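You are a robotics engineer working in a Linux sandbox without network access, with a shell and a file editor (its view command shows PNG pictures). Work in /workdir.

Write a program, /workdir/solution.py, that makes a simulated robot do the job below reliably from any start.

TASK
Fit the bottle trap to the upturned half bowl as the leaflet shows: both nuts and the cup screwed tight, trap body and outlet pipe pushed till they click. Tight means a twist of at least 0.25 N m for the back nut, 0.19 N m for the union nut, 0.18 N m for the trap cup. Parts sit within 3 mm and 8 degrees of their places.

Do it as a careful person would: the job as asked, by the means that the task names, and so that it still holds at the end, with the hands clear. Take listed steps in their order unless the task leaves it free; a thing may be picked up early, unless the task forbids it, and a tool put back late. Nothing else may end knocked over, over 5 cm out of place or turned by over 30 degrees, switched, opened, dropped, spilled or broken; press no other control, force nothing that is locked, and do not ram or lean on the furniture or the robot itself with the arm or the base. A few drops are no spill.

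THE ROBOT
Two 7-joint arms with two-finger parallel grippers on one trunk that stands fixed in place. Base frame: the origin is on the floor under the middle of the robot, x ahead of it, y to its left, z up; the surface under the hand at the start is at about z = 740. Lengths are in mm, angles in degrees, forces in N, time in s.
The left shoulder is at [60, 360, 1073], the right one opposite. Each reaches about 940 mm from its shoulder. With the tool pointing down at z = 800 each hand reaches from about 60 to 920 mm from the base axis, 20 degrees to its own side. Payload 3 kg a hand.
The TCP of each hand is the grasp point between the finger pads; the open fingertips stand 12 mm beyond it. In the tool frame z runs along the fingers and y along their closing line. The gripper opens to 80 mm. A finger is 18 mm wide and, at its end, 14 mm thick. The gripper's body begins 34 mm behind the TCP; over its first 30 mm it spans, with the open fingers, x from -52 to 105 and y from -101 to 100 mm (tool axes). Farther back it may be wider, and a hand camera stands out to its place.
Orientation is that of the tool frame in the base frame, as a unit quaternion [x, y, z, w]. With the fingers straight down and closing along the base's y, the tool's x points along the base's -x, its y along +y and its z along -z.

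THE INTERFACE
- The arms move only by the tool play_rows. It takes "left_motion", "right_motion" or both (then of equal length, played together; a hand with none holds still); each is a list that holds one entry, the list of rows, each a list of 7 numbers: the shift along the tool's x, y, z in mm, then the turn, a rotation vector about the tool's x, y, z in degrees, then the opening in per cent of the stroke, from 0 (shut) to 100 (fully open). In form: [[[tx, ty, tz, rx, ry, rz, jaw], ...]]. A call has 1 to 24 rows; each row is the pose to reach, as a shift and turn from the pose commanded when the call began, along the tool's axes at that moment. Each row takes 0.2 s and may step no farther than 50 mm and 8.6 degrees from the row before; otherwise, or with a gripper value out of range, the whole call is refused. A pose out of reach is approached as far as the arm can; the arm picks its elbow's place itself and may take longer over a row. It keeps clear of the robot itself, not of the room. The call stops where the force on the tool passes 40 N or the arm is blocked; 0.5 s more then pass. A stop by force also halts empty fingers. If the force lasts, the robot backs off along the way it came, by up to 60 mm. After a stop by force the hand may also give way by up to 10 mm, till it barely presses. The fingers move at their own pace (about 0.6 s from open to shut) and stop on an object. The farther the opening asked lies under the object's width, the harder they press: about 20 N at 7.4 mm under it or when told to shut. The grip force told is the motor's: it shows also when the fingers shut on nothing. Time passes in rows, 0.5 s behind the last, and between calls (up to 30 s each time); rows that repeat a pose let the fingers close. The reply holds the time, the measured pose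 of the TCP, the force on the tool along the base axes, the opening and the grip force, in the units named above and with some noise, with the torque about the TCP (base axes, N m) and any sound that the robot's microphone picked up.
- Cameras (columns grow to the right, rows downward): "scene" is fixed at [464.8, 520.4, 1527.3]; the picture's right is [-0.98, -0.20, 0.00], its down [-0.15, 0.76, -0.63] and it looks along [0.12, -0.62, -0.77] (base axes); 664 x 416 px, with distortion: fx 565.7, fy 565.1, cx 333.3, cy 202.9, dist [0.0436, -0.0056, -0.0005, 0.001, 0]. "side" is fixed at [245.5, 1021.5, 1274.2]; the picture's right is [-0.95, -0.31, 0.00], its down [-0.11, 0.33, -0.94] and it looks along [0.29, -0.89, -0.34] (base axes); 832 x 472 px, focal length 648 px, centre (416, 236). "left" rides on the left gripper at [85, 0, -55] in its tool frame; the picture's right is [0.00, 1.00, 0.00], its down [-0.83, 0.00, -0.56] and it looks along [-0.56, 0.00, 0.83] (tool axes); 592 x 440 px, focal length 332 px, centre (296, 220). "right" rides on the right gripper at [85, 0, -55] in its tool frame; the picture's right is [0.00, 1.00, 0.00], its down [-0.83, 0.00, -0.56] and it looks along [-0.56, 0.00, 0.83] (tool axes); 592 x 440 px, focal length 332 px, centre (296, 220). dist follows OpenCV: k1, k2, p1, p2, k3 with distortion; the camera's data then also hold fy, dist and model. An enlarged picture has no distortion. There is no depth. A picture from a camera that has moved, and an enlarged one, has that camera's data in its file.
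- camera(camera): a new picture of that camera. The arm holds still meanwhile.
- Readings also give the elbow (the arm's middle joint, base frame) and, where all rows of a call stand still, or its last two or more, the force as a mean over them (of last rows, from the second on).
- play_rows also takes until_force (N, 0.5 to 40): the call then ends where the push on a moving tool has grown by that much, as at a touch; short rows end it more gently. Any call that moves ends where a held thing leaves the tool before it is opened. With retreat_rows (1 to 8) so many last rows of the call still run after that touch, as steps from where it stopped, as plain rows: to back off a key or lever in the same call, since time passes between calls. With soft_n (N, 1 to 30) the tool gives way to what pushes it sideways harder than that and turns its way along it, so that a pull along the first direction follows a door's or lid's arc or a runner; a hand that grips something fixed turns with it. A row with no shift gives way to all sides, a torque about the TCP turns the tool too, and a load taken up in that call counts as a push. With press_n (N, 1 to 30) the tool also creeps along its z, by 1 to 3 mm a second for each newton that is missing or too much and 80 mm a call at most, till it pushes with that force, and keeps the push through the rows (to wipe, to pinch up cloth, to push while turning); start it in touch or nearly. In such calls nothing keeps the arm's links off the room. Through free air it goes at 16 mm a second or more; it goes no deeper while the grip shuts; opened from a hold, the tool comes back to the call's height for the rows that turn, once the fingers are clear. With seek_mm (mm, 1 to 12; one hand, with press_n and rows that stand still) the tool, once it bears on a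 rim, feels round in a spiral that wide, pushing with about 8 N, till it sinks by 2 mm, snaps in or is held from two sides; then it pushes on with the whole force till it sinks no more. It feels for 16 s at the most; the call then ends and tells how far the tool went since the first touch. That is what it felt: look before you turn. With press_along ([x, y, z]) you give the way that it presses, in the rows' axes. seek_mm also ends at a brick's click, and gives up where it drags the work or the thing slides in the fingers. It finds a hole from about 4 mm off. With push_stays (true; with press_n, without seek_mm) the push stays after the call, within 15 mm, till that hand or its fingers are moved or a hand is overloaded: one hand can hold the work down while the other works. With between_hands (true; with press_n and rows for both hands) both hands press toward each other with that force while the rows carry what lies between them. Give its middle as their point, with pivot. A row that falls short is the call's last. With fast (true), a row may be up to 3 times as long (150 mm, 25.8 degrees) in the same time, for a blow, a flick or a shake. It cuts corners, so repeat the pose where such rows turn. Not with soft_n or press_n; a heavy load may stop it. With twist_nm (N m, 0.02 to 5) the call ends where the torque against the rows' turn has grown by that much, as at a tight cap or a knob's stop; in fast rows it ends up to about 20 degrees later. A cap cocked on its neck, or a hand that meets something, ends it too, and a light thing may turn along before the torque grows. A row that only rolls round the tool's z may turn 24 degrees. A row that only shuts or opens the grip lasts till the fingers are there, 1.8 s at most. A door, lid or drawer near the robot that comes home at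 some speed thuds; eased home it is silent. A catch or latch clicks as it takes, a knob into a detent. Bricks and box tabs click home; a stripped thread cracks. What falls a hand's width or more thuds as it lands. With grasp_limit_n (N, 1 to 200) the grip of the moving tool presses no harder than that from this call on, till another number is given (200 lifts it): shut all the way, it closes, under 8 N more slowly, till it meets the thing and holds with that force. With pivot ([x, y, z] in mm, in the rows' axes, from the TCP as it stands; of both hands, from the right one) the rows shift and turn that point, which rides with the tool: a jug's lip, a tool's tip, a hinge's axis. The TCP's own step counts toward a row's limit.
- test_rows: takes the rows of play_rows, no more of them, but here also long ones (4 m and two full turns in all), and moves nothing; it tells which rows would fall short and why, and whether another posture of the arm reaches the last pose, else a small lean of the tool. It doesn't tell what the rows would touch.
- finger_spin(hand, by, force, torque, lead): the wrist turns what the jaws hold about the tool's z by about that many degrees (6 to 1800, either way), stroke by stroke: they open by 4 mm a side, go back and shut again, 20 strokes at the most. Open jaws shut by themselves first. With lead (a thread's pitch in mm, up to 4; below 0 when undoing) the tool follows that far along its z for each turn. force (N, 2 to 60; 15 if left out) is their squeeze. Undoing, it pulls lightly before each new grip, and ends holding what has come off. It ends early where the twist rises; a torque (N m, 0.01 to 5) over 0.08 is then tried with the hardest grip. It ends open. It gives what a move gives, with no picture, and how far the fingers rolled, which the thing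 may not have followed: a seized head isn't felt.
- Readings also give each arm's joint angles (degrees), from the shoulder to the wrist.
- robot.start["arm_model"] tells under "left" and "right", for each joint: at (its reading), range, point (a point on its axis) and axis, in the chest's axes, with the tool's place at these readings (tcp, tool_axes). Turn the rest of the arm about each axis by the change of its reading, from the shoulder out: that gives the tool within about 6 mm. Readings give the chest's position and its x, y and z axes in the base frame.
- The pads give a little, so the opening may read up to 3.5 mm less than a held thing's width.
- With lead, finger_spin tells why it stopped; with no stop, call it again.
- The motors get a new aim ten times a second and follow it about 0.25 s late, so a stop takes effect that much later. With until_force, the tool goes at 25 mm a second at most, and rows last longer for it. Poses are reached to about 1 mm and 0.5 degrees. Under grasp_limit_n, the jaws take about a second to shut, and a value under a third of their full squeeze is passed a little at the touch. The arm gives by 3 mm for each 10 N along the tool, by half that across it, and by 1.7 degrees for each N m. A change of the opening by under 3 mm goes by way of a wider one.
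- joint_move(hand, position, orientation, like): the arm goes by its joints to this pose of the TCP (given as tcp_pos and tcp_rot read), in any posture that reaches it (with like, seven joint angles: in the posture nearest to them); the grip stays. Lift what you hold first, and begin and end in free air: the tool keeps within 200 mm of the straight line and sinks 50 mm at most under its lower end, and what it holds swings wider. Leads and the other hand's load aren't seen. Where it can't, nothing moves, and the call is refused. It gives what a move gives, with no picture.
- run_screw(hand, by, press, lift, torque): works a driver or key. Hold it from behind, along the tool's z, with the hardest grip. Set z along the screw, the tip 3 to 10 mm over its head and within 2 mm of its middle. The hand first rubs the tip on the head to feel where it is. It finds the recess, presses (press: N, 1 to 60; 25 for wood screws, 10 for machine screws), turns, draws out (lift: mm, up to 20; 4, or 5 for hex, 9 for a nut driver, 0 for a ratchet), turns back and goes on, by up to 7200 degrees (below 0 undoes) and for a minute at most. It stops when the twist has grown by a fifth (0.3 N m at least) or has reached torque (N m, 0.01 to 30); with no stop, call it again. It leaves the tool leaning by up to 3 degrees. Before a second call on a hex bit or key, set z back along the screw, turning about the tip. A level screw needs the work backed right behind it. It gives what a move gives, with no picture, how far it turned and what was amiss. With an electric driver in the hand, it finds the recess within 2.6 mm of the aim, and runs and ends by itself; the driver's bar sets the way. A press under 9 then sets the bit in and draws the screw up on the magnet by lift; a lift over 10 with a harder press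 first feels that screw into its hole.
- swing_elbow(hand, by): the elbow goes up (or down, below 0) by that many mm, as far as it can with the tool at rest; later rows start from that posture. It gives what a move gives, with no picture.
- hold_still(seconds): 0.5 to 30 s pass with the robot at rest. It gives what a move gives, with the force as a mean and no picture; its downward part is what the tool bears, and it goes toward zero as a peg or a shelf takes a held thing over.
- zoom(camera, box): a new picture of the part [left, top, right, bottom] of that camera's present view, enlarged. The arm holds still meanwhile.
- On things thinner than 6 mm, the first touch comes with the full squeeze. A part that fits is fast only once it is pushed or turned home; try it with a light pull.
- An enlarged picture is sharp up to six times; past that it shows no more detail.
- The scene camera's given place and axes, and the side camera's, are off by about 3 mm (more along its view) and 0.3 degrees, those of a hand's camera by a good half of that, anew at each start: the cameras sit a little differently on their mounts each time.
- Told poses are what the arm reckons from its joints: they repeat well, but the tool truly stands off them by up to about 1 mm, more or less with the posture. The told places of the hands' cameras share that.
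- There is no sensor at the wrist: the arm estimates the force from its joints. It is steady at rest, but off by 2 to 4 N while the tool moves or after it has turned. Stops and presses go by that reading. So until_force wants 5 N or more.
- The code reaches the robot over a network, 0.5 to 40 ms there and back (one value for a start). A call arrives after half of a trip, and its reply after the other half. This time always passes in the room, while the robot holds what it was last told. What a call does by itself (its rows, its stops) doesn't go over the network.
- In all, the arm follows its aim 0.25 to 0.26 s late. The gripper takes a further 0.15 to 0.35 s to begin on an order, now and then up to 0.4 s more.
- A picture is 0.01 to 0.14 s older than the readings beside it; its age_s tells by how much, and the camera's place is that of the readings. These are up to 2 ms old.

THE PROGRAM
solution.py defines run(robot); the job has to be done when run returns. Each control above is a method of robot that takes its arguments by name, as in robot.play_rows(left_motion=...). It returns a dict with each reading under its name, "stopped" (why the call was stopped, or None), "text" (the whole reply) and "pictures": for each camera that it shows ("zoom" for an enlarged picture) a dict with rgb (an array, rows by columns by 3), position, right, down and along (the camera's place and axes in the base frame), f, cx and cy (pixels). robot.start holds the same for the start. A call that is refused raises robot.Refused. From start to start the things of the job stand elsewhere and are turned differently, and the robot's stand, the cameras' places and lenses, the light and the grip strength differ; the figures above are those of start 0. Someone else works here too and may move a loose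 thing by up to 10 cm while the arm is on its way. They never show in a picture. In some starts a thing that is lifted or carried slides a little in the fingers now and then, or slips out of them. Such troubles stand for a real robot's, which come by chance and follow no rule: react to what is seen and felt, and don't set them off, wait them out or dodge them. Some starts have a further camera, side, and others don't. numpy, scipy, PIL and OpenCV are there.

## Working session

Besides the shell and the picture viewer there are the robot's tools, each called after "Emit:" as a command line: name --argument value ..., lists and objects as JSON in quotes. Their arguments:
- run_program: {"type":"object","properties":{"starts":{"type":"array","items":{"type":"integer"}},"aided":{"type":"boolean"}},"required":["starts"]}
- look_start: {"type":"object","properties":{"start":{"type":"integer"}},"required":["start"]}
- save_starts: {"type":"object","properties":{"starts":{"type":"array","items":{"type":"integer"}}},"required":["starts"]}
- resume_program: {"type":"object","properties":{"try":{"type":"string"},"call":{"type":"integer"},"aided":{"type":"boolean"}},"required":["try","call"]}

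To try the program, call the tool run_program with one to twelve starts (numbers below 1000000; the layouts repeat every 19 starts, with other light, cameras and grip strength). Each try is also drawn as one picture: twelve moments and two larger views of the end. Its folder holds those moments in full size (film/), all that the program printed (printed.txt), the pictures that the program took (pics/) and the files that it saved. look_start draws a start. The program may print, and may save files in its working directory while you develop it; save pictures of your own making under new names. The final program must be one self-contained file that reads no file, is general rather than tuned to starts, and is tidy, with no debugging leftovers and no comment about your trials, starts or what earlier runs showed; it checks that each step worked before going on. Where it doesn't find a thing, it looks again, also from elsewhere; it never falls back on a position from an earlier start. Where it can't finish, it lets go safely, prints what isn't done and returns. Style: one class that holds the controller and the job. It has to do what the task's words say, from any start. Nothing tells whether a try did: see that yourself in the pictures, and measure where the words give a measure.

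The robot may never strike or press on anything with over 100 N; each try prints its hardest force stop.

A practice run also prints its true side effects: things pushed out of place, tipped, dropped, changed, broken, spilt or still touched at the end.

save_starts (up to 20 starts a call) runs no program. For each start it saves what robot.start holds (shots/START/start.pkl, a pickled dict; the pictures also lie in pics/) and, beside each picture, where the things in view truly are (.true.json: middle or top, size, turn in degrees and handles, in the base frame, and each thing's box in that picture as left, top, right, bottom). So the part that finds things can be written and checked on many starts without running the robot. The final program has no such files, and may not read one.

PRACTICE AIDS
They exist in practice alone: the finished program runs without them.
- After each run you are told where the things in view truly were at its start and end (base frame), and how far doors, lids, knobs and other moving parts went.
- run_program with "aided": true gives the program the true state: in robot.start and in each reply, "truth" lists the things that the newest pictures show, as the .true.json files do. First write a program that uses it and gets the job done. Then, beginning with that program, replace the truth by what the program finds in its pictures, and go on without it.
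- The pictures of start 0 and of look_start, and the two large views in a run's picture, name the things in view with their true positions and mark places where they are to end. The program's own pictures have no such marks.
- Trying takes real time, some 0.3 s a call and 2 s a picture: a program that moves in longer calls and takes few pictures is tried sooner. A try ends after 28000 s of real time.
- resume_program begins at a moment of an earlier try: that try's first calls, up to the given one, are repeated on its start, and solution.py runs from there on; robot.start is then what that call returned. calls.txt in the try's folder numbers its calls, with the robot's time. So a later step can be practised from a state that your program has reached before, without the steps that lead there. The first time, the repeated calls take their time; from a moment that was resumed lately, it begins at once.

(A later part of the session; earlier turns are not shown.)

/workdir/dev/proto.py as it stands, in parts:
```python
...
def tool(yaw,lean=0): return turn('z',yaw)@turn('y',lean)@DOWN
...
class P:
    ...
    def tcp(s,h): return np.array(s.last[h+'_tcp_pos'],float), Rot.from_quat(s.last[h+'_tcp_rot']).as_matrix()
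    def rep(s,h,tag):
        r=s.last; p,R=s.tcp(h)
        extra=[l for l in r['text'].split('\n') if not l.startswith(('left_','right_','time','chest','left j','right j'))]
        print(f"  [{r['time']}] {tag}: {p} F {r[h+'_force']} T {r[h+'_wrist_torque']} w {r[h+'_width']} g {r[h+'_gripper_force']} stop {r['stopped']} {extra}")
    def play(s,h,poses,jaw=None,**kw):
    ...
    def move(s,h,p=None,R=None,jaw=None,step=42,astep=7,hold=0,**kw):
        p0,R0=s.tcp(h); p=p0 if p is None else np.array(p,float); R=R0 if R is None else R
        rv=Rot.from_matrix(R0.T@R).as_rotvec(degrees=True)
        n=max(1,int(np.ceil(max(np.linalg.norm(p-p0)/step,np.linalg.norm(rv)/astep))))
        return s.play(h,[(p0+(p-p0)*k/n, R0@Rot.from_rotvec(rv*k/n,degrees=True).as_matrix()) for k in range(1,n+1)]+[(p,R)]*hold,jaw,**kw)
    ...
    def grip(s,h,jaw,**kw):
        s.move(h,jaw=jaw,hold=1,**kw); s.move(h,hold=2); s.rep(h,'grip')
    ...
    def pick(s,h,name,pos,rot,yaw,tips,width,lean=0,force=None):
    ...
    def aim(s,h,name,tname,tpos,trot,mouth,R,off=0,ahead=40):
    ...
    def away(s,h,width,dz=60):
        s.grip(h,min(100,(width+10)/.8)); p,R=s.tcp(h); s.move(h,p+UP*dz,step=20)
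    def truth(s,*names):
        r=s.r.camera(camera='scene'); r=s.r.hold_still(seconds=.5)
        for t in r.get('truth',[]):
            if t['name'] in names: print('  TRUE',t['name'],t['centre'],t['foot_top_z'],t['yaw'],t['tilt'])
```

```bash
cd /workdir; cat runs/011_start0/printed.txt | cut -c1-200 | head -16
```

```text
  [249.2] start: [601.  -72.  834.8] F [-1.0, -0.3, 0.0] T [0.0, -0.06, -0.07] w 71.1 g 0.1 stop None []
  [250.6] free 0: [601.  -72.  834.8] F [-1.0, -0.4, 0.0] T [0.0, -0.05, -0.11] w 71.1 g 0.0 stop None []
  [251.9] free -3: [601.1 -72.  834.9] F [-0.6, -0.1, -0.6] T [-0.13, 0.04, -0.15] w 71.1 g 0.0 stop None []
  [253.2] free -6: [601.1 -71.9 834.9] F [-0.3, -0.9, -0.3] T [-0.01, 0.11, -0.11] w 71.1 g 0.1 stop None []
  [254.5] free -9: [601.1 -72.  835.1] F [0.0, -0.5, -0.7] T [0.02, 0.15, -0.15] w 71.1 g 0.1 stop None []
  [255.9] free -6: [601.4 -71.7 834.7] F [0.2, -0.2, 0.0] T [0.06, 0.18, -0.06] w 71.1 g 0.1 stop None []
  [257.2] free -3: [600.3 -72.2 834.8] F [0.6, -0.3, -0.1] T [0.1, 0.06, -0.04] w 71.1 g 0.1 stop None []
  [258.5] free 0: [601.1 -71.8 834.7] F [-0.2, -0.9, -0.1] T [0.15, 0.32, -0.04] w 71.1 g 0.0 stop None []
  [259.8] free 3: [601.2 -71.5 834.5] F [0.7, -0.4, -0.9] T [-0.01, 0.16, 0.01] w 71.1 g 0.1 stop None []
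  [261.1] free 6: [601.4 -71.9 834.9] F [-0.7, -0.9, -1.0] T [0.3, -0.14, 0.12] w 71.1 g 0.0 stop None []
  [262.5] free 9: [600.7 -73.1 835.1] F [0.3, -0.5, -0.3] T [0.04, 0.13, 0.04] w 71.1 g 0.1 stop None []
  [263.8] free 6: [601.1 -70.9 834.8] F [-0.3, -0.4, -0.8] T [0.05, 0.0, 0.09] w 71.1 g 0.1 stop None []
  [265.1] free 0: [600.5 -73.  835.1] F [0.4, 0.2, -0.3] T [0.08, 0.14, -0.01] w 71.1 g 0.0 stop None []
  [268.1] grip: [600.5 -72.9 835.2] F [-2.1, 2.2, 1.8] T [0.15, 0.1, -0.3] w 56.0 g 19.9 stop None []
  [269.4] turn 0 got [0. 0. 0.]: [600.5 -72.9 835.2] F [-0.7, -0.4, -0.4] T [-0.12, -0.16, -0.14] w 56.0 g 20.2 stop None []
  TRUE upturned half bowl [601.0, -71.0, 793.0] [740.0, 846.0] -89.0 0
```

View /workdir/runs/010_start0/film.png

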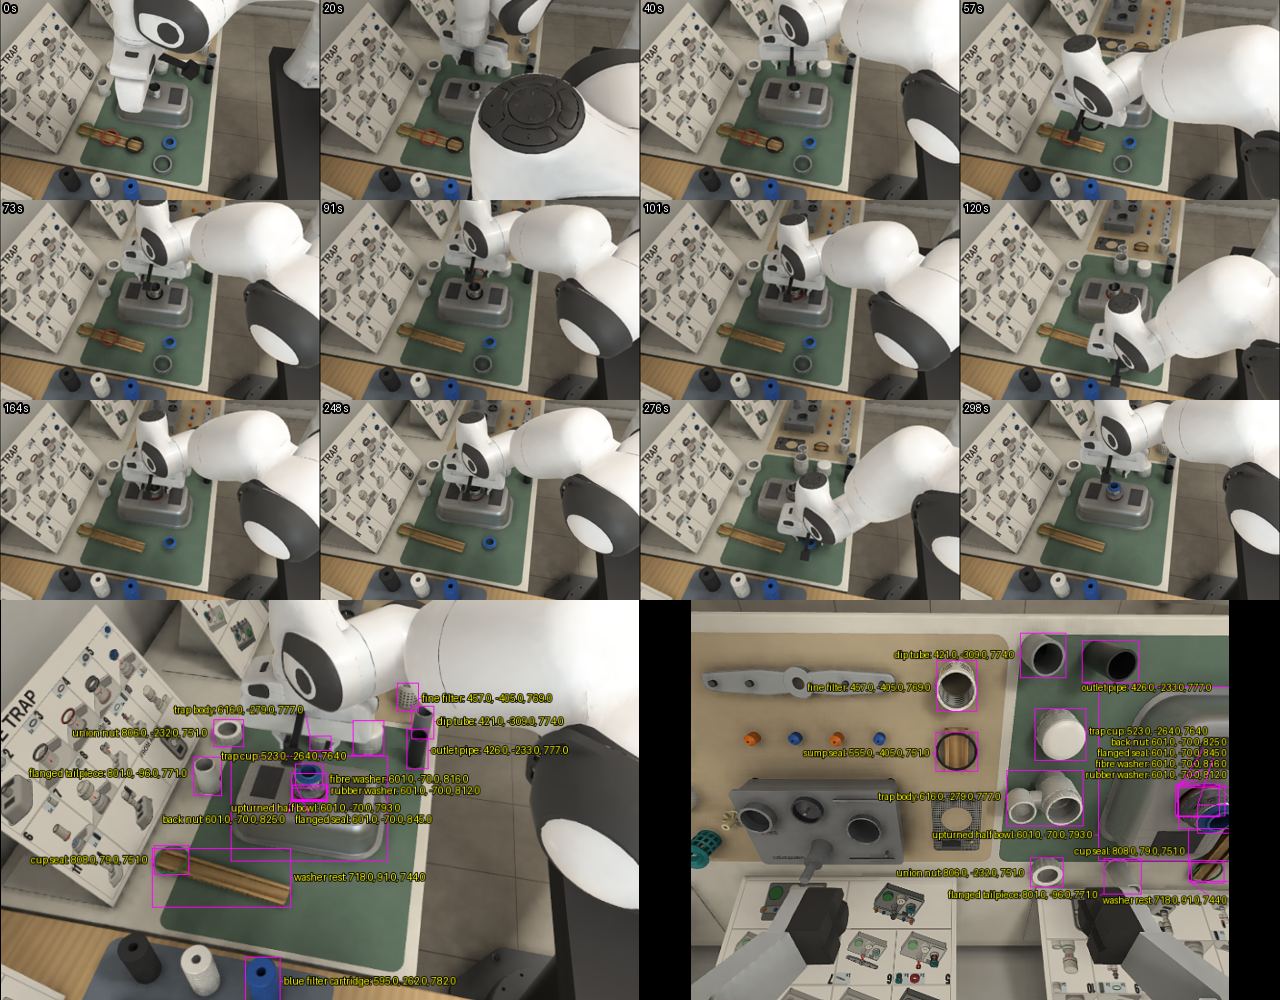

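```bash
cd /workdir; cat > dev/run3.py <<'EOF'
def run(robot):
    s=P(robot); I=np.eye(3); h='left'
    s.rep(h,'start')
    s.grip(h,0); p,R=s.tcp(h)
    s.move(h,hold=5,press_n=12,push_stays=True); s.rep(h,'press')
    for k in range(16):
        q,Q=s.tcp(h)
        s.last=robot.play_rows(left_motion=[[[0,0,0,0,0,a,0] for a in (1.5,3,4.5,4.5,4.5,4.5,4.5)]],press_n=12,push_stays=True); q,Q=s.tcp(h); s.rep(h,f'turn got {Rot.from_matrix(Q@R.T).as_rotvec(degrees=True)}')
        if k%2: s.truth('back nut','upturned half bowl')
EOF
cat dev/vis.py dev/proto.py dev/run3.py > solution.py
```

```text
(no output)
```

Emit:
resume_program --try "runs/010_start0" --call 116 --aided true

```text
start 0: the program ran to its end; ended at 293 s after 35 calls; force stops 0; side effects: wa back is still touched; picture: runs/012_start0/film.png
truly, at the start (base frame, mm): upturned half bowl middle [602.0, -73.0, 793.0], turned -88.0 degrees; rubber washer middle [631.0, 103.0, 751.0], turned -98.0 degrees; fibre washer middle [720.0, 91.0, 750.0], turned -98.0 degrees; flanged seal middle [521.0, 73.0, 748.0], turned -90.0 degrees; flanged tailpiece middle [801.0, -96.0, 771.0], turned 15.0 degrees; dip tube middle [421.0, -309.0, 774.0], turned -123.0 degrees; cup seal middle [809.0, 79.0, 751.0], turned -98.0 degrees; back nut middle [530.0, 151.0, 747.0], turned -100.0 degrees; union nut middle [806.0, -232.0, 751.0], turned -10.0 degrees; trap body middle [616.0, -279.0, 777.0], turned -85.0 degrees; trap cup middle [523.0, -264.0, 764.0], turned -5.0 degrees; outlet pipe middle [426.0, -233.0, 777.0], turned -80.0 degrees; sump seal middle [555.0, -405.0, 751.0], turned -90.0 degrees; flat screen middle [695.0, -405.0, 750.0], turned -90.0 degrees; seal rest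 middle [555.0, -405.0, 744.0], turned -90.0 degrees; blue filter cartridge middle [595.0, 262.0, 782.0], turned -90.0 degrees
truly, at the end (base frame, mm): upturned half bowl middle [591.0, -76.0, 793.0], turned -98.0 degrees; rubber washer middle [591.0, -76.0, 812.0], turned -101.0 degrees; fibre washer middle [591.0, -75.0, 816.0], turned -103.0 degrees; flanged seal middle [521.0, 73.0, 748.0], turned -90.0 degrees; flanged tailpiece middle [801.0, -96.0, 771.0], turned 15.0 degrees; dip tube middle [421.0, -309.0, 774.0], turned -123.0 degrees; cup seal middle [808.0, 79.0, 751.0], turned -98.0 degrees; back nut middle [591.0, -76.0, 825.0], turned -125.0 degrees; union nut middle [806.0, -232.0, 751.0], turned -10.0 degrees; trap body middle [616.0, -279.0, 777.0], turned -85.0 degrees; trap cup middle [523.0, -264.0, 764.0], turned -5.0 degrees; outlet pipe middle [426.0, -233.0, 777.0], turned -80.0 degrees; washer rest middle [718.0, 91.0, 744.0], turned -98.0 degrees; fine filter middle [457.0, -405.0, 769.0], turned -90.0 degrees; blue filter cartridge middle [595.0, 262.0, 782.0], turned -90.0 degrees; white filter cartridge middle [685.0, 262.0, 782.0], turned -90.0 degrees
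 upturned half bowl [603.0, -72.0, 793.0] [740.0, 846.0] -90.0 0
  TRUE back nut [603.0, -72.0, 825.0] [818.0, 832.0] -114.0 0
  [265.7] turn got [ -0.56  -0.49 -21.87]: [603.3 -70.9 833.6] F [-3.5, 4.0, 11.2] T [-0.18, -0.8, 0.08] w 57.1 g 19.5 stop None []
  [267.6] turn got [ -0.75  -0.47 -26.09]: [603.7 -70.8 833.6] F [-3.0, 4.5, 11.0] T [-0.55, -0.59, 0.02] w 57.1 g 19.7 stop None []
  TRUE upturned half bowl [603.0, -74.0, 793.0] [740.0, 846.0] -91.0 0
  TRUE back nut [603.0, -74.0, 825.0] [818.0, 832.0] -116.0 0
  [270.6] turn got [ -0.46  -0.62 -30.87]: [604.2 -70.5 833.5] F [4.3, 0.8, 9.5] T [0.33, 0.62, 0.2] w 56.6 g 20.5 stop None []
  [272.5] turn got [ -0.57  -0.51 -35.69]: [603.5 -72.1 833.6] F [1.4, 0.3, 10.4] T [0.35, 0.77, 0.05] w 56.3 g 19.8 stop None []
  TRUE upturned half bowl [602.0, -74.0, 793.0] [740.0, 846.0] -92.0 0
  TRUE back nut [602.0, -74.0, 825.0] [818.0, 832.0] -117.0 0
  [275.5] turn got [ -0.68  -0.41 -39.48]: [604.3 -71.5 833.5] F [-1.6, 4.1, 10.7] T [-0.73, -0.56, 0.14] w 56.0 g 20.3 stop None []
  [277.4] turn got [ -0.79  -0.47 -44.1 ]: [604.7 -71.4 833.5] F [0.2, 4.9, 12.5] T [-0.43, -0.08, 0.22] w 56.6 g 20.1 stop None []
  TRUE upturned half bowl [601.0, -75.0, 793.0] [740.0, 846.0] -94.0 0
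  TRUE back nut [601.0, -75.0, 825.0] [818.0, 832.0] -119.0 0
  [280.4] turn got [ -0.99  -0.28 -48.78]: [605.  -71.3 833.7] F [2.2, 1.8, 10.3] T [-0.75, -0.21, 0.16] w 56.6 g 20.2 stop None []
  [282.3] turn got [ -1.02  -0.42 -53.28]: [605.8 -71.1 833.6] F [3.5, 4.7, 14.3] T [0.11, 0.5, 0.05] w 56.6 g 19.7 stop None []
  TRUE upturned half bowl [598.0, -76.0, 793.0] [740.0, 846.0] -95.0 0
  TRUE back nut [598.0, -76.0, 825.0] [818.0, 832.0] -121.0 0
  [285.3] turn got [ -1.13  -0.32 -57.45]: [605.3 -70.9 833.6] F [4.6, 4.5, 22.1] T [0.03, 0.28, 0.47] w 56.0 g 19.8 stop None []
  [287.2] turn got [ -1.16  -0.29 -62.31]: [604.8 -71.5 833.7] F [3.7, 1.0, 10.1] T [-0.63, -0.03, 0.13] w 55.7 g 19.5 stop None []
  TRUE upturned half bowl [594.0, -76.0, 793.0] [740.0, 846.0] -97.0 0
  TRUE back nut [594.0, -76.0, 825.0] [818.0, 832.0] -124.0 0
  [290.2] turn got [ -1.28  -0.17 -66.87]: [605.8 -70.8 833.6] F [5.1, -0.1, 11.9] T [-0.26, -0.07, 0.09] w 55.7 g 19.8 stop None []
  [292.1] turn got [ -1.31  -0.14 -71.64]: [606.6 -71.9 833.4] F [6.9, -0.6, 10.8] T [-0.31, 0.18, 0.0] w 54.3 g 16.1 stop None []
  TRUE upturned half bowl [591.0, -76.0, 793.0] [740.0, 846.0] -98.0 0
  TRUE back nut [591.0, -76.0, 825.0] [818.0, 832.0] -125.0 0
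```

```bash
cd /workdir; cat runs/012_start0/printed.txt | cut -c1-300
```

```text
  [249.2] start: [601.  -72.  834.8] F [-1.0, -0.3, 0.0] T [0.0, -0.06, -0.07] w 71.1 g 0.1 stop None []
  [252.2] grip: [600.9 -71.9 834.8] F [-2.0, 1.8, 1.2] T [-0.01, 0.18, -0.19] w 56.0 g 20.3 stop None []
  [253.9] press: [601.  -72.  834.7] F [-4.2, 3.6, 11.3] T [0.05, 0.43, -0.02] w 56.0 g 20.1 stop None []
  [255.8] turn got [-0.19  0.01 -4.13]: [601.1 -72.3 834.4] F [-5.6, 4.0, 12.7] T [0.13, 0.28, 0.1] w 56.0 g 20.3 stop None []
  [257.8] turn got [-0.46 -0.21 -8.2 ]: [601.4 -72.4 834.3] F [-3.8, 0.2, 10.7] T [0.02, 0.06, 0.44] w 56.0 g 20.1 stop None []
  TRUE upturned half bowl [601.0, -71.0, 793.0] [740.0, 846.0] -89.0 0
  TRUE back nut [601.0, -71.0, 825.0] [818.0, 832.0] -110.0 0
  [260.8] turn got [ -0.5   -0.52 -12.42]: [601.5 -72.1 833.8] F [-4.3, 1.6, 9.8] T [0.05, -0.59, 0.45] w 56.3 g 20.0 stop None []
  [262.7] turn got [ -0.37  -0.67 -17.26]: [602.4 -71.3 833.7] F [-2.2, 1.0, 10.5] T [-0.38, -0.7, 0.21] w 56.6 g 20.7 stop None []
  TRUE upturned half bowl [603.0, -72.0, 793.0] [740.0, 846.0] -90.0 0
  TRUE back nut [603.0, -72.0, 825.0] [818.0, 832.0] -114.0 0
  [265.7] turn got [ -0.56  -0.49 -21.87]: [603.3 -70.9 833.6] F [-3.5, 4.0, 11.2] T [-0.18, -0.8, 0.08] w 57.1 g 19.5 stop None []
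  [267.6] turn got [ -0.75  -0.47 -26.09]: [603.7 -70.8 833.6] F [-3.0, 4.5, 11.0] T [-0.55, -0.59, 0.02] w 57.1 g 19.7 stop None []
  TRUE upturned half bowl [603.0, -74.0, 793.0] [740.0, 846.0] -91.0 0
  TRUE back nut [603.0, -74.0, 825.0] [818.0, 832.0] -116.0 0
  [270.6] turn got [ -0.46  -0.62 -30.87]: [604.2 -70.5 833.5] F [4.3, 0.8, 9.5] T [0.33, 0.62, 0.2] w 56.6 g 20.5 stop None []
  [272.5] turn got [ -0.57  -0.51 -35.69]: [603.5 -72.1 833.6] F [1.4, 0.3, 10.4] T [0.35, 0.77, 0.05] w 56.3 g 19.8 stop None []
  TRUE upturned half bowl [602.0, -74.0, 793.0] [740.0, 846.0] -92.0 0
  TRUE back nut [602.0, -74.0, 825.0] [818.0, 832.0] -117.0 0
  [275.5] turn got [ -0.68  -0.41 -39.48]: [604.3 -71.5 833.5] F [-1.6, 4.1, 10.7] T [-0.73, -0.56, 0.14] w 56.0 g 20.3 stop None []
  [277.4] turn got [ -0.79  -0.47 -44.1 ]: [604.7 -71.4 833.5] F [0.2, 4.9, 12.5] T [-0.43, -0.08, 0.22] w 56.6 g 20.1 stop None []
  TRUE upturned half bowl [601.0, -75.0, 793.0] [740.0, 846.0] -94.0 0
  TRUE back nut [601.0, -75.0, 825.0] [818.0, 832.0] -119.0 0
  [280.4] turn got [ -0.99  -0.28 -48.78]: [605.  -71.3 833.7] F [2.2, 1.8, 10.3] T [-0.75, -0.21, 0.16] w 56.6 g 20.2 stop None []
  [282.3] turn got [ -1.02  -0.42 -53.28]: [605.8 -71.1 833.6] F [3.5, 4.7, 14.3] T [0.11, 0.5, 0.05] w 56.6 g 19.7 stop None []
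  TRUE upturned half bowl [598.0, -76.0, 793.0] [740.0, 846.0] -95.0 0
  TRUE back nut [598.0, -76.0, 825.0] [818.0, 832.0] -121.0 0
  [285.3] turn got [ -1.13  -0.32 -57.45]: [605.3 -70.9 833.6] F [4.6, 4.5, 22.1] T [0.03, 0.28, 0.47] w 56.0 g 19.8 stop None []
  [287.2] turn got [ -1.16  -0.29 -62.31]: [604.8 -71.5 833.7] F [3.7, 1.0, 10.1] T [-0.63, -0.03, 0.13] w 55.7 g 19.5 stop None []
  TRUE upturned half bowl [594.0, -76.0, 793.0] [740.0, 846.0] -97.0 0
  TRUE back nut [594.0, -76.0, 825.0] [818.0, 832.0] -124.0 0
  [290.2] turn got [ -1.28  -0.17 -66.87]: [605.8 -70.8 833.6] F [5.1, -0.1, 11.9] T [-0.26, -0.07, 0.09] w 55.7 g 19.8 stop None []
  [292.1] turn got [ -1.31  -0.14 -71.64]: [606.6 -71.9 833.4] F [6.9, -0.6, 10.8] T [-0.31, 0.18, 0.0] w 54.3 g 16.1 stop None []
  TRUE upturned half bowl [591.0, -76.0, 793.0] [740.0, 846.0] -98.0 0
  TRUE back nut [591.0, -76.0, 825.0] [818.0, 832.0] -125.0 0
```

```bash
cd /workdir; cat > dev/run4.py <<'EOF'
def run(robot):
    s=P(robot); I=np.eye(3)
    s.mount['right']=np.array([-1.129,-0.956,0.833,-0.027,-0.015,0.006]); s.mount['left']=np.array([2.974,-1.896,-1.285,-0.055,-0.128,-0.122])
    W=np.array([601.2,-70.6,810.]); s.safe=900
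    s.move('left',[600,-70,1000]); s.move('left',[450,400,1100],tool(0))
    h='right'
    n='flanged tailpiece'; s.pick(h,n,np.array([801,-96,740.]),I,0,40,45)
    g,t=s.aim(h,n,'flanged seal',W+UP*27,I,17,tool(0))
    s.move(h,g-UP*8,tool(0),step=2,until_force=6); s.rep(h,'on'); s.away(h,40); s.truth(n,'upturned half bowl')
    s.safe=930
    n='union nut'; s.pick(h,n,np.array([806,-232,740.]),I,0,11,57)
    g,t=s.aim(h,n,'flanged tailpiece',W+UP*38,I,62,tool(0))
    s.move(h,g-UP*15,tool(0),step=5,until_force=6); s.rep(h,'on')
    s.move(h,g-UP*24,tool(0),step=2,until_force=6); s.rep(h,'on')
    s.move(h,[g[0],g[1],880],tool(0),step=5,until_force=6); s.rep(h,'on'); s.truth(n,'upturned half bowl','flanged tailpiece')
    s.away(h,57,90); s.truth(n,'upturned half bowl','flanged tailpiece')
    pickle.dump(robot.start['arm_model'] if 'arm_model' in robot.start else None,open('arm.pkl','wb'))
EOF
cat dev/vis.py dev/proto.py dev/run4.py > solution.py; python3 -c "
import pickle,pprint
s=pickle.load(open('shots/0/start.pkl','rb')); pprint.pprint(s['arm_model'],width=200); print(s.keys())"
```

```text
{'left': {'at': [17.76, -0.47, 4.72, 114.62, 0.03, 65.86, 22.45],
          'axis': [[0.0, 0.0, -1.0], [0.305, 0.9524, 0.0], [0.0078, -0.0025, -1.0], [0.3823, 0.924, 0.0007], [-0.8433, 0.3486, 0.409], [0.3821, 0.9241, 0.0002], [0.0, -0.0002, 1.0]],
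          'point': [[60.0, 360.0, 0.0], [60.0, 360.0, 0.0], [57.5, 360.8, 316.0], [133.8, 329.3, 316.7], [488.7, 182.4, 234.9], [488.7, 182.4, 234.9], [570.1, 148.8, 127.9]],
          'range': [[-164.0, 164.0], [-99.0, 99.0], [-164.0, 164.0], [6.0, 174.0], [-164.0, 164.0], [-33.0, 179.0], [-209.0, 119.0]],
          'slides': [False, False, False, False, False, False, False],
          'tcp': [570.1, 148.8, 27.9],
          'tool_axes': [[-1.0, 0.0002, 0.0], [0.0002, 1.0, 0.0002], [0.0, 0.0002, -1.0]]},
 'right': {'at': [5.62, 5.93, 0.78, 113.98, -0.1, 60.08, 6.41],
           'axis': [[0.0, 0.0, 1.0], [-0.0979, 0.9952, 0.0], [0.1027, 0.0101, 0.9947], [-0.1113, 0.9938, 0.0014], [0.8614, 0.0972, -0.4985], [-0.1122, 0.9937, -0.0001], [0.0003, -0.0001, -1.0]],
           'point': [[60.0, -360.0, 0.0], [60.0, -360.0, 0.0], [92.5, -356.8, 314.3], [174.0, -347.7, 305.8], [545.7, -305.9, 185.9], [545.7, -305.9, 185.9], [633.2, -296.0, 78.9]],
           'range': [[-164.0, 164.0], [-99.0, 99.0], [-164.0, 164.0], [6.0, 174.0], [-164.0, 164.0], [-33.0, 179.0], [-209.0, 119.0]],
           'slides': [False, False, False, False, False, False, False],
           'tcp': [633.2, -296.0, -21.1],
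           'tool_axes': [[-1.0, -0.0004, -0.0003], [-0.0004, 1.0, -0.0001], [0.0003, -0.0001, -1.0]]}}
dict_keys(['stopped', 'text', 'time', 'left_tcp_pos', 'left_tcp_rot', 'left_force', 'left_wrist_torque', 'left_width', 'left_gripper_force', 'left_joint angles', 'left_elbow', 'right_tcp_pos', 'right_tcp_rot', 'right_force', 'right_wrist_torque', 'right_width', 'right_gripper_force', 'right_joint angles', 'right_elbow', 'chest position', 'chest axes', 'pictures', 'arm_model'])
```

Emit:
resume_program --try "runs/010_start0" --call 152 --aided true

```text
start 0: the program ran to its end; ended at 374 s after 66 calls; force stops 0; side effects: none; picture: runs/013_start0/film.png
truly, at the start (base frame, mm): upturned half bowl middle [602.0, -73.0, 793.0], turned -88.0 degrees; rubber washer middle [631.0, 103.0, 751.0], turned -98.0 degrees; fibre washer middle [720.0, 91.0, 750.0], turned -98.0 degrees; flanged seal middle [521.0, 73.0, 748.0], turned -90.0 degrees; flanged tailpiece middle [801.0, -96.0, 771.0], turned 15.0 degrees; dip tube middle [421.0, -309.0, 774.0], turned -123.0 degrees; cup seal middle [809.0, 79.0, 751.0], turned -98.0 degrees; back nut middle [530.0, 151.0, 747.0], turned -100.0 degrees; union nut middle [806.0, -232.0, 751.0], turned -10.0 degrees; trap body middle [616.0, -279.0, 777.0], turned -85.0 degrees; trap cup middle [523.0, -264.0, 764.0], turned -5.0 degrees; outlet pipe middle [426.0, -233.0, 777.0], turned -80.0 degrees; sump seal middle [555.0, -405.0, 751.0], turned -90.0 degrees; flat screen middle [695.0, -405.0, 750.0], turned -90.0 degrees; seal rest middle [555.0, -405.0, 744.0], turned -90.0 degrees; blue filter cartridge middle [595.0, 262.0, 782.0], turned -90.0 degrees
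truly, at the end (base frame, mm): upturned half bowl middle [601.0, -70.0, 793.0], turned -90.0 degrees; rubber washer middle [601.0, -70.0, 812.0], turned -91.0 degrees; fibre washer middle [601.0, -70.0, 816.0], turned -92.0 degrees; flanged seal middle [602.0, -70.0, 845.0], turned -102.0 degrees; flanged tailpiece middle [601.0, -70.0, 879.0], turned 14.0 degrees; dip tube middle [421.0, -309.0, 774.0], turned -123.0 degrees; cup seal middle [808.0, 79.0, 751.0], turned -98.0 degrees; back nut middle [601.0, -70.0, 825.0], turned -109.0 degrees; union nut middle [601.0, -70.0, 852.0], turned -12.0 degrees; trap body middle [616.0, -279.0, 777.0], turned -85.0 degrees; trap cup middle [523.0, -264.0, 764.0], turned -5.0 degrees; outlet pipe middle [426.0, -233.0, 777.0], turned -80.0 degrees; washer rest middle [718.0, 91.0, 744.0], turned -98.0 degrees; bridge link middle [570.0, 416.0, 763.0], turned -90.0 degrees; outlet elbow middle [570.0, 343.0, 763.0], turned -90.0 degrees; pressure gauge middle [570.0, 495.0, 763.0], turned -90.0 degrees
and flanged tailpiece: [641.7  -70.6  873.82] d [ 0.48  0.28 -0.01] axis [0.05 0.3 ] score 0.68
  held [-0.71  0.01 52.28] [-0.48  0.28  0.  ]
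  fit3 target flanged seal: [601.65 -70.26 837.58] d [0.45 0.34 0.58] axis [-0.  0.] score 0.88
  [330.5] exact 3 err [-0.24 -1.04  0.75]: [600.7 -71.3 909.6] F [0.2, -1.9, 0.0] T [0.16, 0.0, -0.13] w 37.2 g 20.1 stop None []
  [332.2] on: [601.6 -69.5 900.8] F [-1.8, -0.5, 3.6] T [0.03, -0.08, -0.03] w 37.2 g 20.2 stop None []
  [335.1] grip: [601.6 -69.5 900.9] F [-0.9, -0.1, -0.7] T [0.12, -0.1, -0.12] w 50.4 g 0.2 stop None []
  TRUE upturned half bowl [601.0, -70.0, 793.0] [740.0, 846.0] -90.0 0
  TRUE flanged tailpiece [602.0, -70.0, 879.0] [848.0, 910.0] 15.0 0
PICK union nut
  fit4 pre union nut: [ 806.32 -232.17  740.02] d [ 0.32 -0.17  0.02] axis [-0. -0.] score 0.88
  [347.2] exact 3 err [-0.02  0.07 -0.22]: [ 806.3 -232.1  776. ] F [0.4, 0.2, -0.4] T [-0.02, 0.0, -0.01] w 69.2 g 0.1 stop None []
  [348.6] down: [ 806.4 -232.3  762.7] F [-1.2, -0.3, 0.8] T [0.08, -0.15, 0.12] w 69.2 g 0.0 stop None []
  [351.6] grip: [ 805.9 -232.4  762.6] F [-2.0, -0.5, 0.5] T [0.08, -0.22, -0.04] w 55.2 g 19.2 stop None []
  held [-0.33  0.28 22.58]
  [354.0] lifted: [ 806.4 -232.5  953. ] F [-1.5, 1.9, -0.4] T [-0.21, -0.19, 0.03] w 54.9 g 20.2 stop None []
  fit5 hand union nut: [641.41 -70.41 929.18] d [ 0.12 -0.25 -1.14] axis [0.1  0.28] score 0.72
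  held [-0.46  0.04 23.72] [-0.12 -0.24  1.14]
  fit6 target flanged tailpiece: [601.93 -69.71 848.4 ] d [0.73 0.89 0.4 ] axis [-0.  0.] score 0.86
  [363.3] exact 3 err [0.53 0.55 0.18]: [602.  -69.2 936.3] F [0.4, -0.6, -0.5] T [0.05, -0.01, 0.1] w 54.9 g 20.1 stop None []
  [364.6] on: [601.2 -70.1 919.5] F [-1.1, 1.0, 0.3] T [-0.19, -0.11, -0.09] w 54.9 g 20.1 stop None []
  [366.1] on: [601.6 -70.1 909.4] F [0.4, 0.6, 0.4] T [0.02, 0.04, 0.09] w 54.9 g 19.6 stop None []
  [367.8] on: [601.2 -68.9 880.4] F [1.0, -1.5, 0.3] T [0.24, 0.17, 0.01] w 54.9 g 19.8 stop None []
  TRUE upturned half bowl [601.0, -70.0, 793.0] [740.0, 846.0] -90.0 0
  TRUE flanged tailpiece [602.0, -70.0, 879.0] [848.0, 910.0] 14.0 0
  TRUE union nut [602.0, -69.0, 867.0] [856.0, 878.0] -11.0 0
  [371.3] grip: [601.3 -69.  880.5] F [0.4, -1.7, 0.5] T [0.27, 0.09, -0.13] w 66.9 g 0.1 stop None []
  TRUE upturned half bowl [601.0, -70.0, 793.0] [740.0, 846.0] -90.0 0
  TRUE flanged tailpiece [601.0, -70.0, 879.0] [848.0, 910.0] 14.0 0
  TRUE union nut [601.0, -70.0, 852.0] [841.0, 862.0] -12.0 0
```

```bash
cd /workdir; cat runs/013_start0/printed.txt | cut -c1-250; tail -3 runs/013_start0/calls.txt
```

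```text
PICK flanged tailpiece
  fit1 pre flanged tailpiece: [800.83 -95.68 740.13] d [-0.17  0.32  0.13] axis [0. 0.] score 0.81
  [314.3] exact 3 err [ 0.07 -0.62  0.07]: [800.9 -96.3 817.2] F [-1.3, 2.8, 0.5] T [-0.27, -0.12, 0.06] w 57.1 g 0.0 stop None []
  [316.2] down: [800.6 -95.4 792.4] F [0.9, -2.1, -1.5] T [0.14, 0.13, -0.01] w 57.1 g 0.0 stop None []
  [319.2] grip: [800.6 -95.4 792.4] F [0.7, -2.0, -1.2] T [0.12, 0.13, -0.02] w 37.5 g 20.4 stop None []
  held [-0.23 -0.28 52.27]
  [321.4] lifted: [800.3 -95.1 951.8] F [1.0, -1.1, 0.2] T [0.04, 0.21, -0.13] w 37.5 g 19.8 stop None []
  fit2 hand flanged tailpiece: [641.7  -70.6  873.82] d [ 0.48  0.28 -0.01] axis [0.05 0.3 ] score 0.68
  held [-0.71  0.01 52.28] [-0.48  0.28  0.  ]
  fit3 target flanged seal: [601.65 -70.26 837.58] d [0.45 0.34 0.58] axis [-0.  0.] score 0.88
  [330.5] exact 3 err [-0.24 -1.04  0.75]: [600.7 -71.3 909.6] F [0.2, -1.9, 0.0] T [0.16, 0.0, -0.13] w 37.2 g 20.1 stop None []
  [332.2] on: [601.6 -69.5 900.8] F [-1.8, -0.5, 3.6] T [0.03, -0.08, -0.03] w 37.2 g 20.2 stop None []
  [335.1] grip: [601.6 -69.5 900.9] F [-0.9, -0.1, -0.7] T [0.12, -0.1, -0.12] w 50.4 g 0.2 stop None []
  TRUE upturned half bowl [601.0, -70.0, 793.0] [740.0, 846.0] -90.0 0
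  TRUE flanged tailpiece [602.0, -70.0, 879.0] [848.0, 910.0] 15.0 0
PICK union nut
  fit4 pre union nut: [ 806.32 -232.17  740.02] d [ 0.32 -0.17  0.02] axis [-0. -0.] score 0.88
  [347.2] exact 3 err [-0.02  0.07 -0.22]: [ 806.3 -232.1  776. ] F [0.4, 0.2, -0.4] T [-0.02, 0.0, -0.01] w 69.2 g 0.1 stop None []
  [348.6] down: [ 806.4 -232.3  762.7] F [-1.2, -0.3, 0.8] T [0.08, -0.15, 0.12] w 69.2 g 0.0 stop None []
  [351.6] grip: [ 805.9 -232.4  762.6] F [-2.0, -0.5, 0.5] T [0.08, -0.22, -0.04] w 55.2 g 19.2 stop None []
  held [-0.33  0.28 22.58]
  [354.0] lifted: [ 806.4 -232.5  953. ] F [-1.5, 1.9, -0.4] T [-0.21, -0.19, 0.03] w 54.9 g 20.2 stop None []
  fit5 hand union nut: [641.41 -70.41 929.18] d [ 0.12 -0.25 -1.14] axis [0.1  0.28] score 0.72
  held [-0.46  0.04 23.72] [-0.12 -0.24  1.14]
  fit6 target flanged tailpiece: [601.93 -69.71 848.4 ] d [0.73 0.89 0.4 ] axis [-0.  0.] score 0.86
  [363.3] exact 3 err [0.53 0.55 0.18]: [602.  -69.2 936.3] F [0.4, -0.6, -0.5] T [0.05, -0.01, 0.1] w 54.9 g 20.1 stop None []
  [364.6] on: [601.2 -70.1 919.5] F [-1.1, 1.0, 0.3] T [-0.19, -0.11, -0.09] w 54.9 g 20.1 stop None []
  [366.1] on: [601.6 -70.1 909.4] F [0.4, 0.6, 0.4] T [0.02, 0.04, 0.09] w 54.9 g 19.6 stop None []
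  [367.8] on: [601.2 -68.9 880.4] F [1.0, -1.5, 0.3] T [0.24, 0.17, 0.01] w 54.9 g 19.8 stop None []
  TRUE upturned half bowl [601.0, -70.0, 793.0] [740.0, 846.0] -90.0 0
  TRUE flanged tailpiece [602.0, -70.0, 879.0] [848.0, 910.0] 14.0 0
  TRUE union nut [602.0, -69.0, 867.0] [856.0, 878.0] -11.0 0
  [371.3] grip: [601.3 -69.  880.5] F [0.4, -1.7, 0.5] T [0.27, 0.09, -0.13] w 66.9 g 0.1 stop None []
  TRUE upturned half bowl [601.0, -70.0, 793.0] [740.0, 846.0] -90.0 0
  TRUE flanged tailpiece [601.0, -70.0, 879.0] [848.0, 910.0] 14.0 0
  TRUE union nut [601.0, -70.0, 852.0] [841.0, 862.0] -12.0 0
216 372.9 s play_rows
217 372.9 s camera
218 373.9 s hold_still
```

```bash
cd /workdir; cat > dev/run5.py <<'EOF'
def run(robot):
    s=P(robot); I=np.eye(3)
    W=np.array([601.3,-70.0,810.]); h='right'
    def pose(phi,z,back=0,lean=65):
        R=tool(180+phi,lean); return np.array([W[0],W[1],z])-R[:,2]*(4+back),R
    def test(h,poses):
        p0,R0=s.tcp(h)
        rows=[[float(x) for x in (*(R0.T@(a-p0)),*Rot.from_matrix(R0.T@b).as_rotvec(degrees=True),100)] for a,b in poses]
        r=robot.test_rows(**{h+'_motion':[rows]}); print(r['text'])
    s.move(h,[560,-150,1000],jaw=100)
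    s.move(h,R=tool(110)); s.move(h,R=tool(200)); print(s.last[h+'_joint angles'])
    p,R=pose(50,900,70); s.move(h,p,R,hold=1); s.rep(h,'side'); print(s.last[h+'_joint angles'],s.last[h+'_elbow'])
    p,R=pose(50,856,70); s.move(h,p,R,hold=1); s.rep(h,'side'); print(s.last[h+'_joint angles'],s.last[h+'_elbow'])
    test(h,[pose(a,856) for a in range(50,-100,-10)])
    test(h,[pose(a,856) for a in range(50,200,10)])
    p,R=pose(50,856); s.move(h,p,R,step=10,until_force=7); s.rep(h,'in'); robot.camera(camera='side'); robot.camera(camera='scene');robot.camera(camera='right')
    for a in (80,110,80,50,20,-10,-40):
        q,Q=s.tcp(h); a0=np.degrees(np.arctan2(Q[1,2],Q[0,2]))
        s.play(h,[pose(b,856) for b in np.linspace(a0,a,6)[1:]]+[pose(a,856)]*2); s.rep(h,f'at {a} {s.tcp(h)[0]-pose(a,856)[0]}'); print(s.last[h+'_joint angles'],s.last[h+'_elbow'])
    s.truth('union nut','upturned half bowl','flanged tailpiece')
EOF
cat dev/vis.py dev/proto.py dev/run5.py > solution.py
```

```text
(no output)
```

Emit:
resume_program --try "runs/013_start0" --call 218 --aided true

```text
start 0: the program crashed; ended at 399 s after 17 calls; force stops 0; side effects: wa pipe is still touched; picture: runs/014_start0/film.png
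truly, at the start (base frame, mm): upturned half bowl middle [602.0, -73.0, 793.0], turned -88.0 degrees; rubber washer middle [631.0, 103.0, 751.0], turned -98.0 degrees; fibre washer middle [720.0, 91.0, 750.0], turned -98.0 degrees; flanged seal middle [521.0, 73.0, 748.0], turned -90.0 degrees; flanged tailpiece middle [801.0, -96.0, 771.0], turned 15.0 degrees; dip tube middle [421.0, -309.0, 774.0], turned -123.0 degrees; cup seal middle [809.0, 79.0, 751.0], turned -98.0 degrees; back nut middle [530.0, 151.0, 747.0], turned -100.0 degrees; union nut middle [806.0, -232.0, 751.0], turned -10.0 degrees; trap body middle [616.0, -279.0, 777.0], turned -85.0 degrees; trap cup middle [523.0, -264.0, 764.0], turned -5.0 degrees; outlet pipe middle [426.0, -233.0, 777.0], turned -80.0 degrees; sump seal middle [555.0, -405.0, 751.0], turned -90.0 degrees; flat screen middle [695.0, -405.0, 750.0], turned -90.0 degrees; seal rest middle [555.0, -405.0, 744.0], turned -90.0 degrees; blue filter cartridge middle [595.0, 262.0, 782.0], turned -90.0 degrees
truly, at the end (base frame, mm): upturned half bowl middle [601.0, -70.0, 793.0], turned -90.0 degrees; rubber washer middle [601.0, -70.0, 812.0], turned -91.0 degrees; fibre washer middle [601.0, -70.0, 816.0], turned -92.0 degrees; flanged seal middle [602.0, -70.0, 845.0], turned -102.0 degrees; flanged tailpiece middle [602.0, -69.0, 879.0], turned 14.0 degrees; dip tube middle [420.0, -306.0, 758.0], turned -74.0 degrees; cup seal middle [808.0, 79.0, 751.0], turned -98.0 degrees; back nut middle [601.0, -70.0, 825.0], turned -109.0 degrees; union nut middle [833.0, -254.0, 751.0], turned -10.0 degrees; trap body middle [661.0, -265.0, 777.0], turned -47.0 degrees; trap cup middle [587.0, -296.0, 764.0], turned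 0.0 degrees; outlet pipe middle [413.0, -221.0, 779.0], turned -78.0 degrees; washer rest middle [718.0, 91.0, 744.0], turned -98.0 degrees; blue filter cartridge middle [595.0, 262.0, 782.0], turned -90.0 degrees; sump seal middle [555.0, -405.0, 751.0], turned -90.0 degrees; white filter cartridge middle [685.0, 262.0, 782.0], turned -90.0 degrees
ase, trunk or arm so far: 43 N', 'stops so far: 1']
[-31.2, 72.0, 49.2, 92.7, -141.4, -31.1, -125.2] [364.0, -471.0, 1119.1]
  [394.4] at 110 [-2.94  0.01 -0.99]: [599.6 -73.4 856.7] F [0.9, 0.0, -1.3] T [0.13, 0.13, -0.09] w 80.1 g 0.1 stop None ['right hand out of reach, approached as far as the arm can: row 1 (row 1: joint 5, 6 at its end (1 is at the shoulder); short by 1.0 mm and 3.0 degrees)', 'the right forearm leant on something, up to 6 N', 'hardest press of base, trunk or arm so far: 43 N', 'stops so far: 1']
[-32.6, 77.7, 57.6, 87.0, -163.5, -32.8, -108.0] [366.0, -472.8, 1096.9]
  [396.3] at 80 [-0.67  0.67  0.01]: [600.  -72.9 857.7] F [1.5, 0.0, 0.2] T [-0.08, 0.23, -0.06] w 80.1 g 0.1 stop None ['hardest press of base, trunk or arm so far: 43 N', 'stops so far: 1']
[-33.7, 75.5, 55.2, 91.3, -154.2, -29.1, -115.2] [362.1, -479.8, 1105.8]
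  [398.2] at 50 [ 0.63 -0.52  0.11]: [599.6 -73.3 857.8] F [0.8, 0.4, 0.0] T [-0.13, 0.06, -0.28] w 80.1 g 0.0 stop None ['hardest press of base, trunk or arm so far: 43 N', 'stops so far: 1']
[-56.0, 93.0, 69.9, 118.7, -158.2, 16.4, -119.1] [300.0, -577.1, 1028.1]
  [399.3] at 20 [ 1.41 -0.86  1.71]: [599.3 -72.1 859.4] F [1.2, -0.4, -3.6] T [0.08, -0.16, -0.13] w 80.1 g 0.2 stop None ['right hand out of reach, approached as far as the arm can: row 3 (row 3: joint 2, 5 at its end (1 is at the shoulder); short by 2.0 mm and 6.0 degrees)', 'hardest press of base, trunk or arm so far: 43 N', 'stops so far: 1']
[-59.1, 98.5, 72.3, 125.8, -163.6, 33.7, -114.2] [285.9, -585.1, 1002.0]
Traceback (most recent call last):
  File "solution.py", line 298, in run
    s.play(h,[pose(b,856) for b in np.linspace(a0,a,6)[1:]]+[pose(a,856)]*2); s.rep(h,f'at {a} {s.tcp(h)[0]-pose(a,856)[0]}'); print(s.last[h+'_joint angles'],s.last[h+'_elbow'])
    ~~~~~~^^^^^^^^^^^^^^^^^^^^^^^^^^^^^^^^^^^^^^^^^^^^^^^^^^^^^^^^^^^^^^^^^^
  File "solution.py", line 206, in play
    s.last=s.r.play_rows(**{h+'_motion':[rows]},**kw)
           ~~~~~~~~~~~~~^^^^^^^^^^^^^^^^^^^^^^^^^^^^^
Refused: row 1 steps farther than a row can; nothing moved
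```

```bash
cd /workdir; cat runs/014_start0/printed.txt | cut -c1-600; tail -3 runs/014_start0/calls.txt; ls runs/014_start0/pics | tail
```

```text
[-15.8, 4.8, 39.1, 125.0, -3.9, 51.2, -174.6]
  [388.0] side: [ 558.7 -121.4  930.8] F [6.4, 2.4, 1.7] T [-0.47, 1.16, -0.06] w 80.1 g 0.1 stop None []
[-68.5, 83.7, 74.7, 133.1, -148.3, 16.8, -122.4] [250.0, -624.9, 1086.1]
  [389.2] side: [ 557.8 -121.4  887.9] F [4.9, 2.1, 1.9] T [-0.41, 0.96, 0.1] w 80.1 g 0.1 stop None []
[-67.8, 88.8, 70.5, 130.9, -154.8, 16.8, -122.1] [252.0, -623.8, 1052.1]
right hand would fall short: row 3, 4, 5, 6, 7 (row 3: joint 2, 5 at its end (1 is at the shoulder); short by 2.0 mm and 10.0 degrees; another posture of the arm reaches the last pose)
right hand would fall short: row 5, 6, 7, 8, 9, 10, 11, 12, 13, 14, 15 (row 5: joint 5, 6 at its end (1 is at the shoulder); short by 3.0 mm and 7.0 degrees; no clear posture reaches the last pose from here; it does with the tool turned by [13.0, -19.0, -19.0] degrees about the base axes)
  [391.4] in: [580.7 -97.8 878.1] F [0.9, -0.7, -0.3] T [-0.02, 0.11, -0.25] w 80.1 g 0.0 stop stopped in row 5 (right hand): the arm was blocked (forearm on something outside); the commanded pose is now the measured one ['the right forearm leant on something, up to 44 N', 'hardest press of base, trunk or arm so far: 43 N', 'stops so far: 1', 'stopped in row 5 (right hand): the arm was blocked (forearm on something outside); the commanded pose is now the measured one']
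  [393.4] at 80 [-0.07 -0.23 -0.29]: [600.6 -73.8 857.4] F [-1.2, -0.2, -0.5] T [0.04, -0.07, -0.34] w 80.1 g 0.1 stop None ['the right forearm leant on something, up to 33 N', 'hardest press of base, trunk or arm so far: 43 N', 'stops so far: 1']
[-31.2, 72.0, 49.2, 92.7, -141.4, -31.1, -125.2] [364.0, -471.0, 1119.1]
  [394.4] at 110 [-2.94  0.01 -0.99]: [599.6 -73.4 856.7] F [0.9, 0.0, -1.3] T [0.13, 0.13, -0.09] w 80.1 g 0.1 stop None ['right hand out of reach, approached as far as the arm can: row 1 (row 1: joint 5, 6 at its end (1 is at the shoulder); short by 1.0 mm and 3.0 degrees)', 'the right forearm leant on something, up to 6 N', 'hardest press of base, trunk or arm so far: 43 N', 'stops so far: 1']
[-32.6, 77.7, 57.6, 87.0, -163.5, -32.8, -108.0] [366.0, -472.8, 1096.9]
  [396.3] at 80 [-0.67  0.67  0.01]: [600.  -72.9 857.7] F [1.5, 0.0, 0.2] T [-0.08, 0.23, -0.06] w 80.1 g 0.1 stop None ['hardest press of base, trunk or arm so far: 43 N', 'stops so far: 1']
[-33.7, 75.5, 55.2, 91.3, -154.2, -29.1, -115.2] [362.1, -479.8, 1105.8]
  [398.2] at 50 [ 0.63 -0.52  0.11]: [599.6 -73.3 857.8] F [0.8, 0.4, 0.0] T [-0.13, 0.06, -0.28] w 80.1 g 0.0 stop None ['hardest press of base, trunk or arm so far: 43 N', 'stops so far: 1']
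[-56.0, 93.0, 69.9, 118.7, -158.2, 16.4, -119.1] [300.0, -577.1, 1028.1]
  [399.3] at 20 [ 1.41 -0.86  1.71]: [599.3 -72.1 859.4] F [1.2, -0.4, -3.6] T [0.08, -0.16, -0.13] w 80.1 g 0.2 stop None ['right hand out of reach, approached as far as the arm can: row 3 (row 3: joint 2, 5 at its end (1 is at the shoulder); short by 2.0 mm and 6.0 degrees)', 'hardest press of base, trunk or arm so far: 43 N', 'stops so far: 1']
[-59.1, 98.5, 72.3, 125.8, -163.6, 33.7, -114.2] [285.9, -585.1, 1002.0]
Traceback (most recent call last):
  File "solution.py", line 298, in run
    s.play(h,[pose(b,856) for b in np.linspace(a0,a,6)[1:]]+[pose(a,856)]*2); s.rep(h,f'at {a} {s.tcp(h)[0]-pose(a,856)[0]}'); print(s.last[h+'_joint angles'],s.last[h+'_elbow'])
    ~~~~~~^^^^^^^^^^^^^^^^^^^^^^^^^^^^^^^^^^^^^^^^^^^^^^^^^^^^^^^^^^^^^^^^^^
  File "solution.py", line 206, in play
    s.last=s.r.play_rows(**{h+'_motion':[rows]},**kw)
           ~~~~~~~~~~~~~^^^^^^^^^^^^^^^^^^^^^^^^^^^^^
Refused: row 1 steps farther than a row can; nothing moved
232 396.3 s play_rows
233 398.2 s play_rows
234 399.3 s play_rows
265_side.json
265_side.png
266_scene.json
266_scene.png
267_right.json
267_right.png
```

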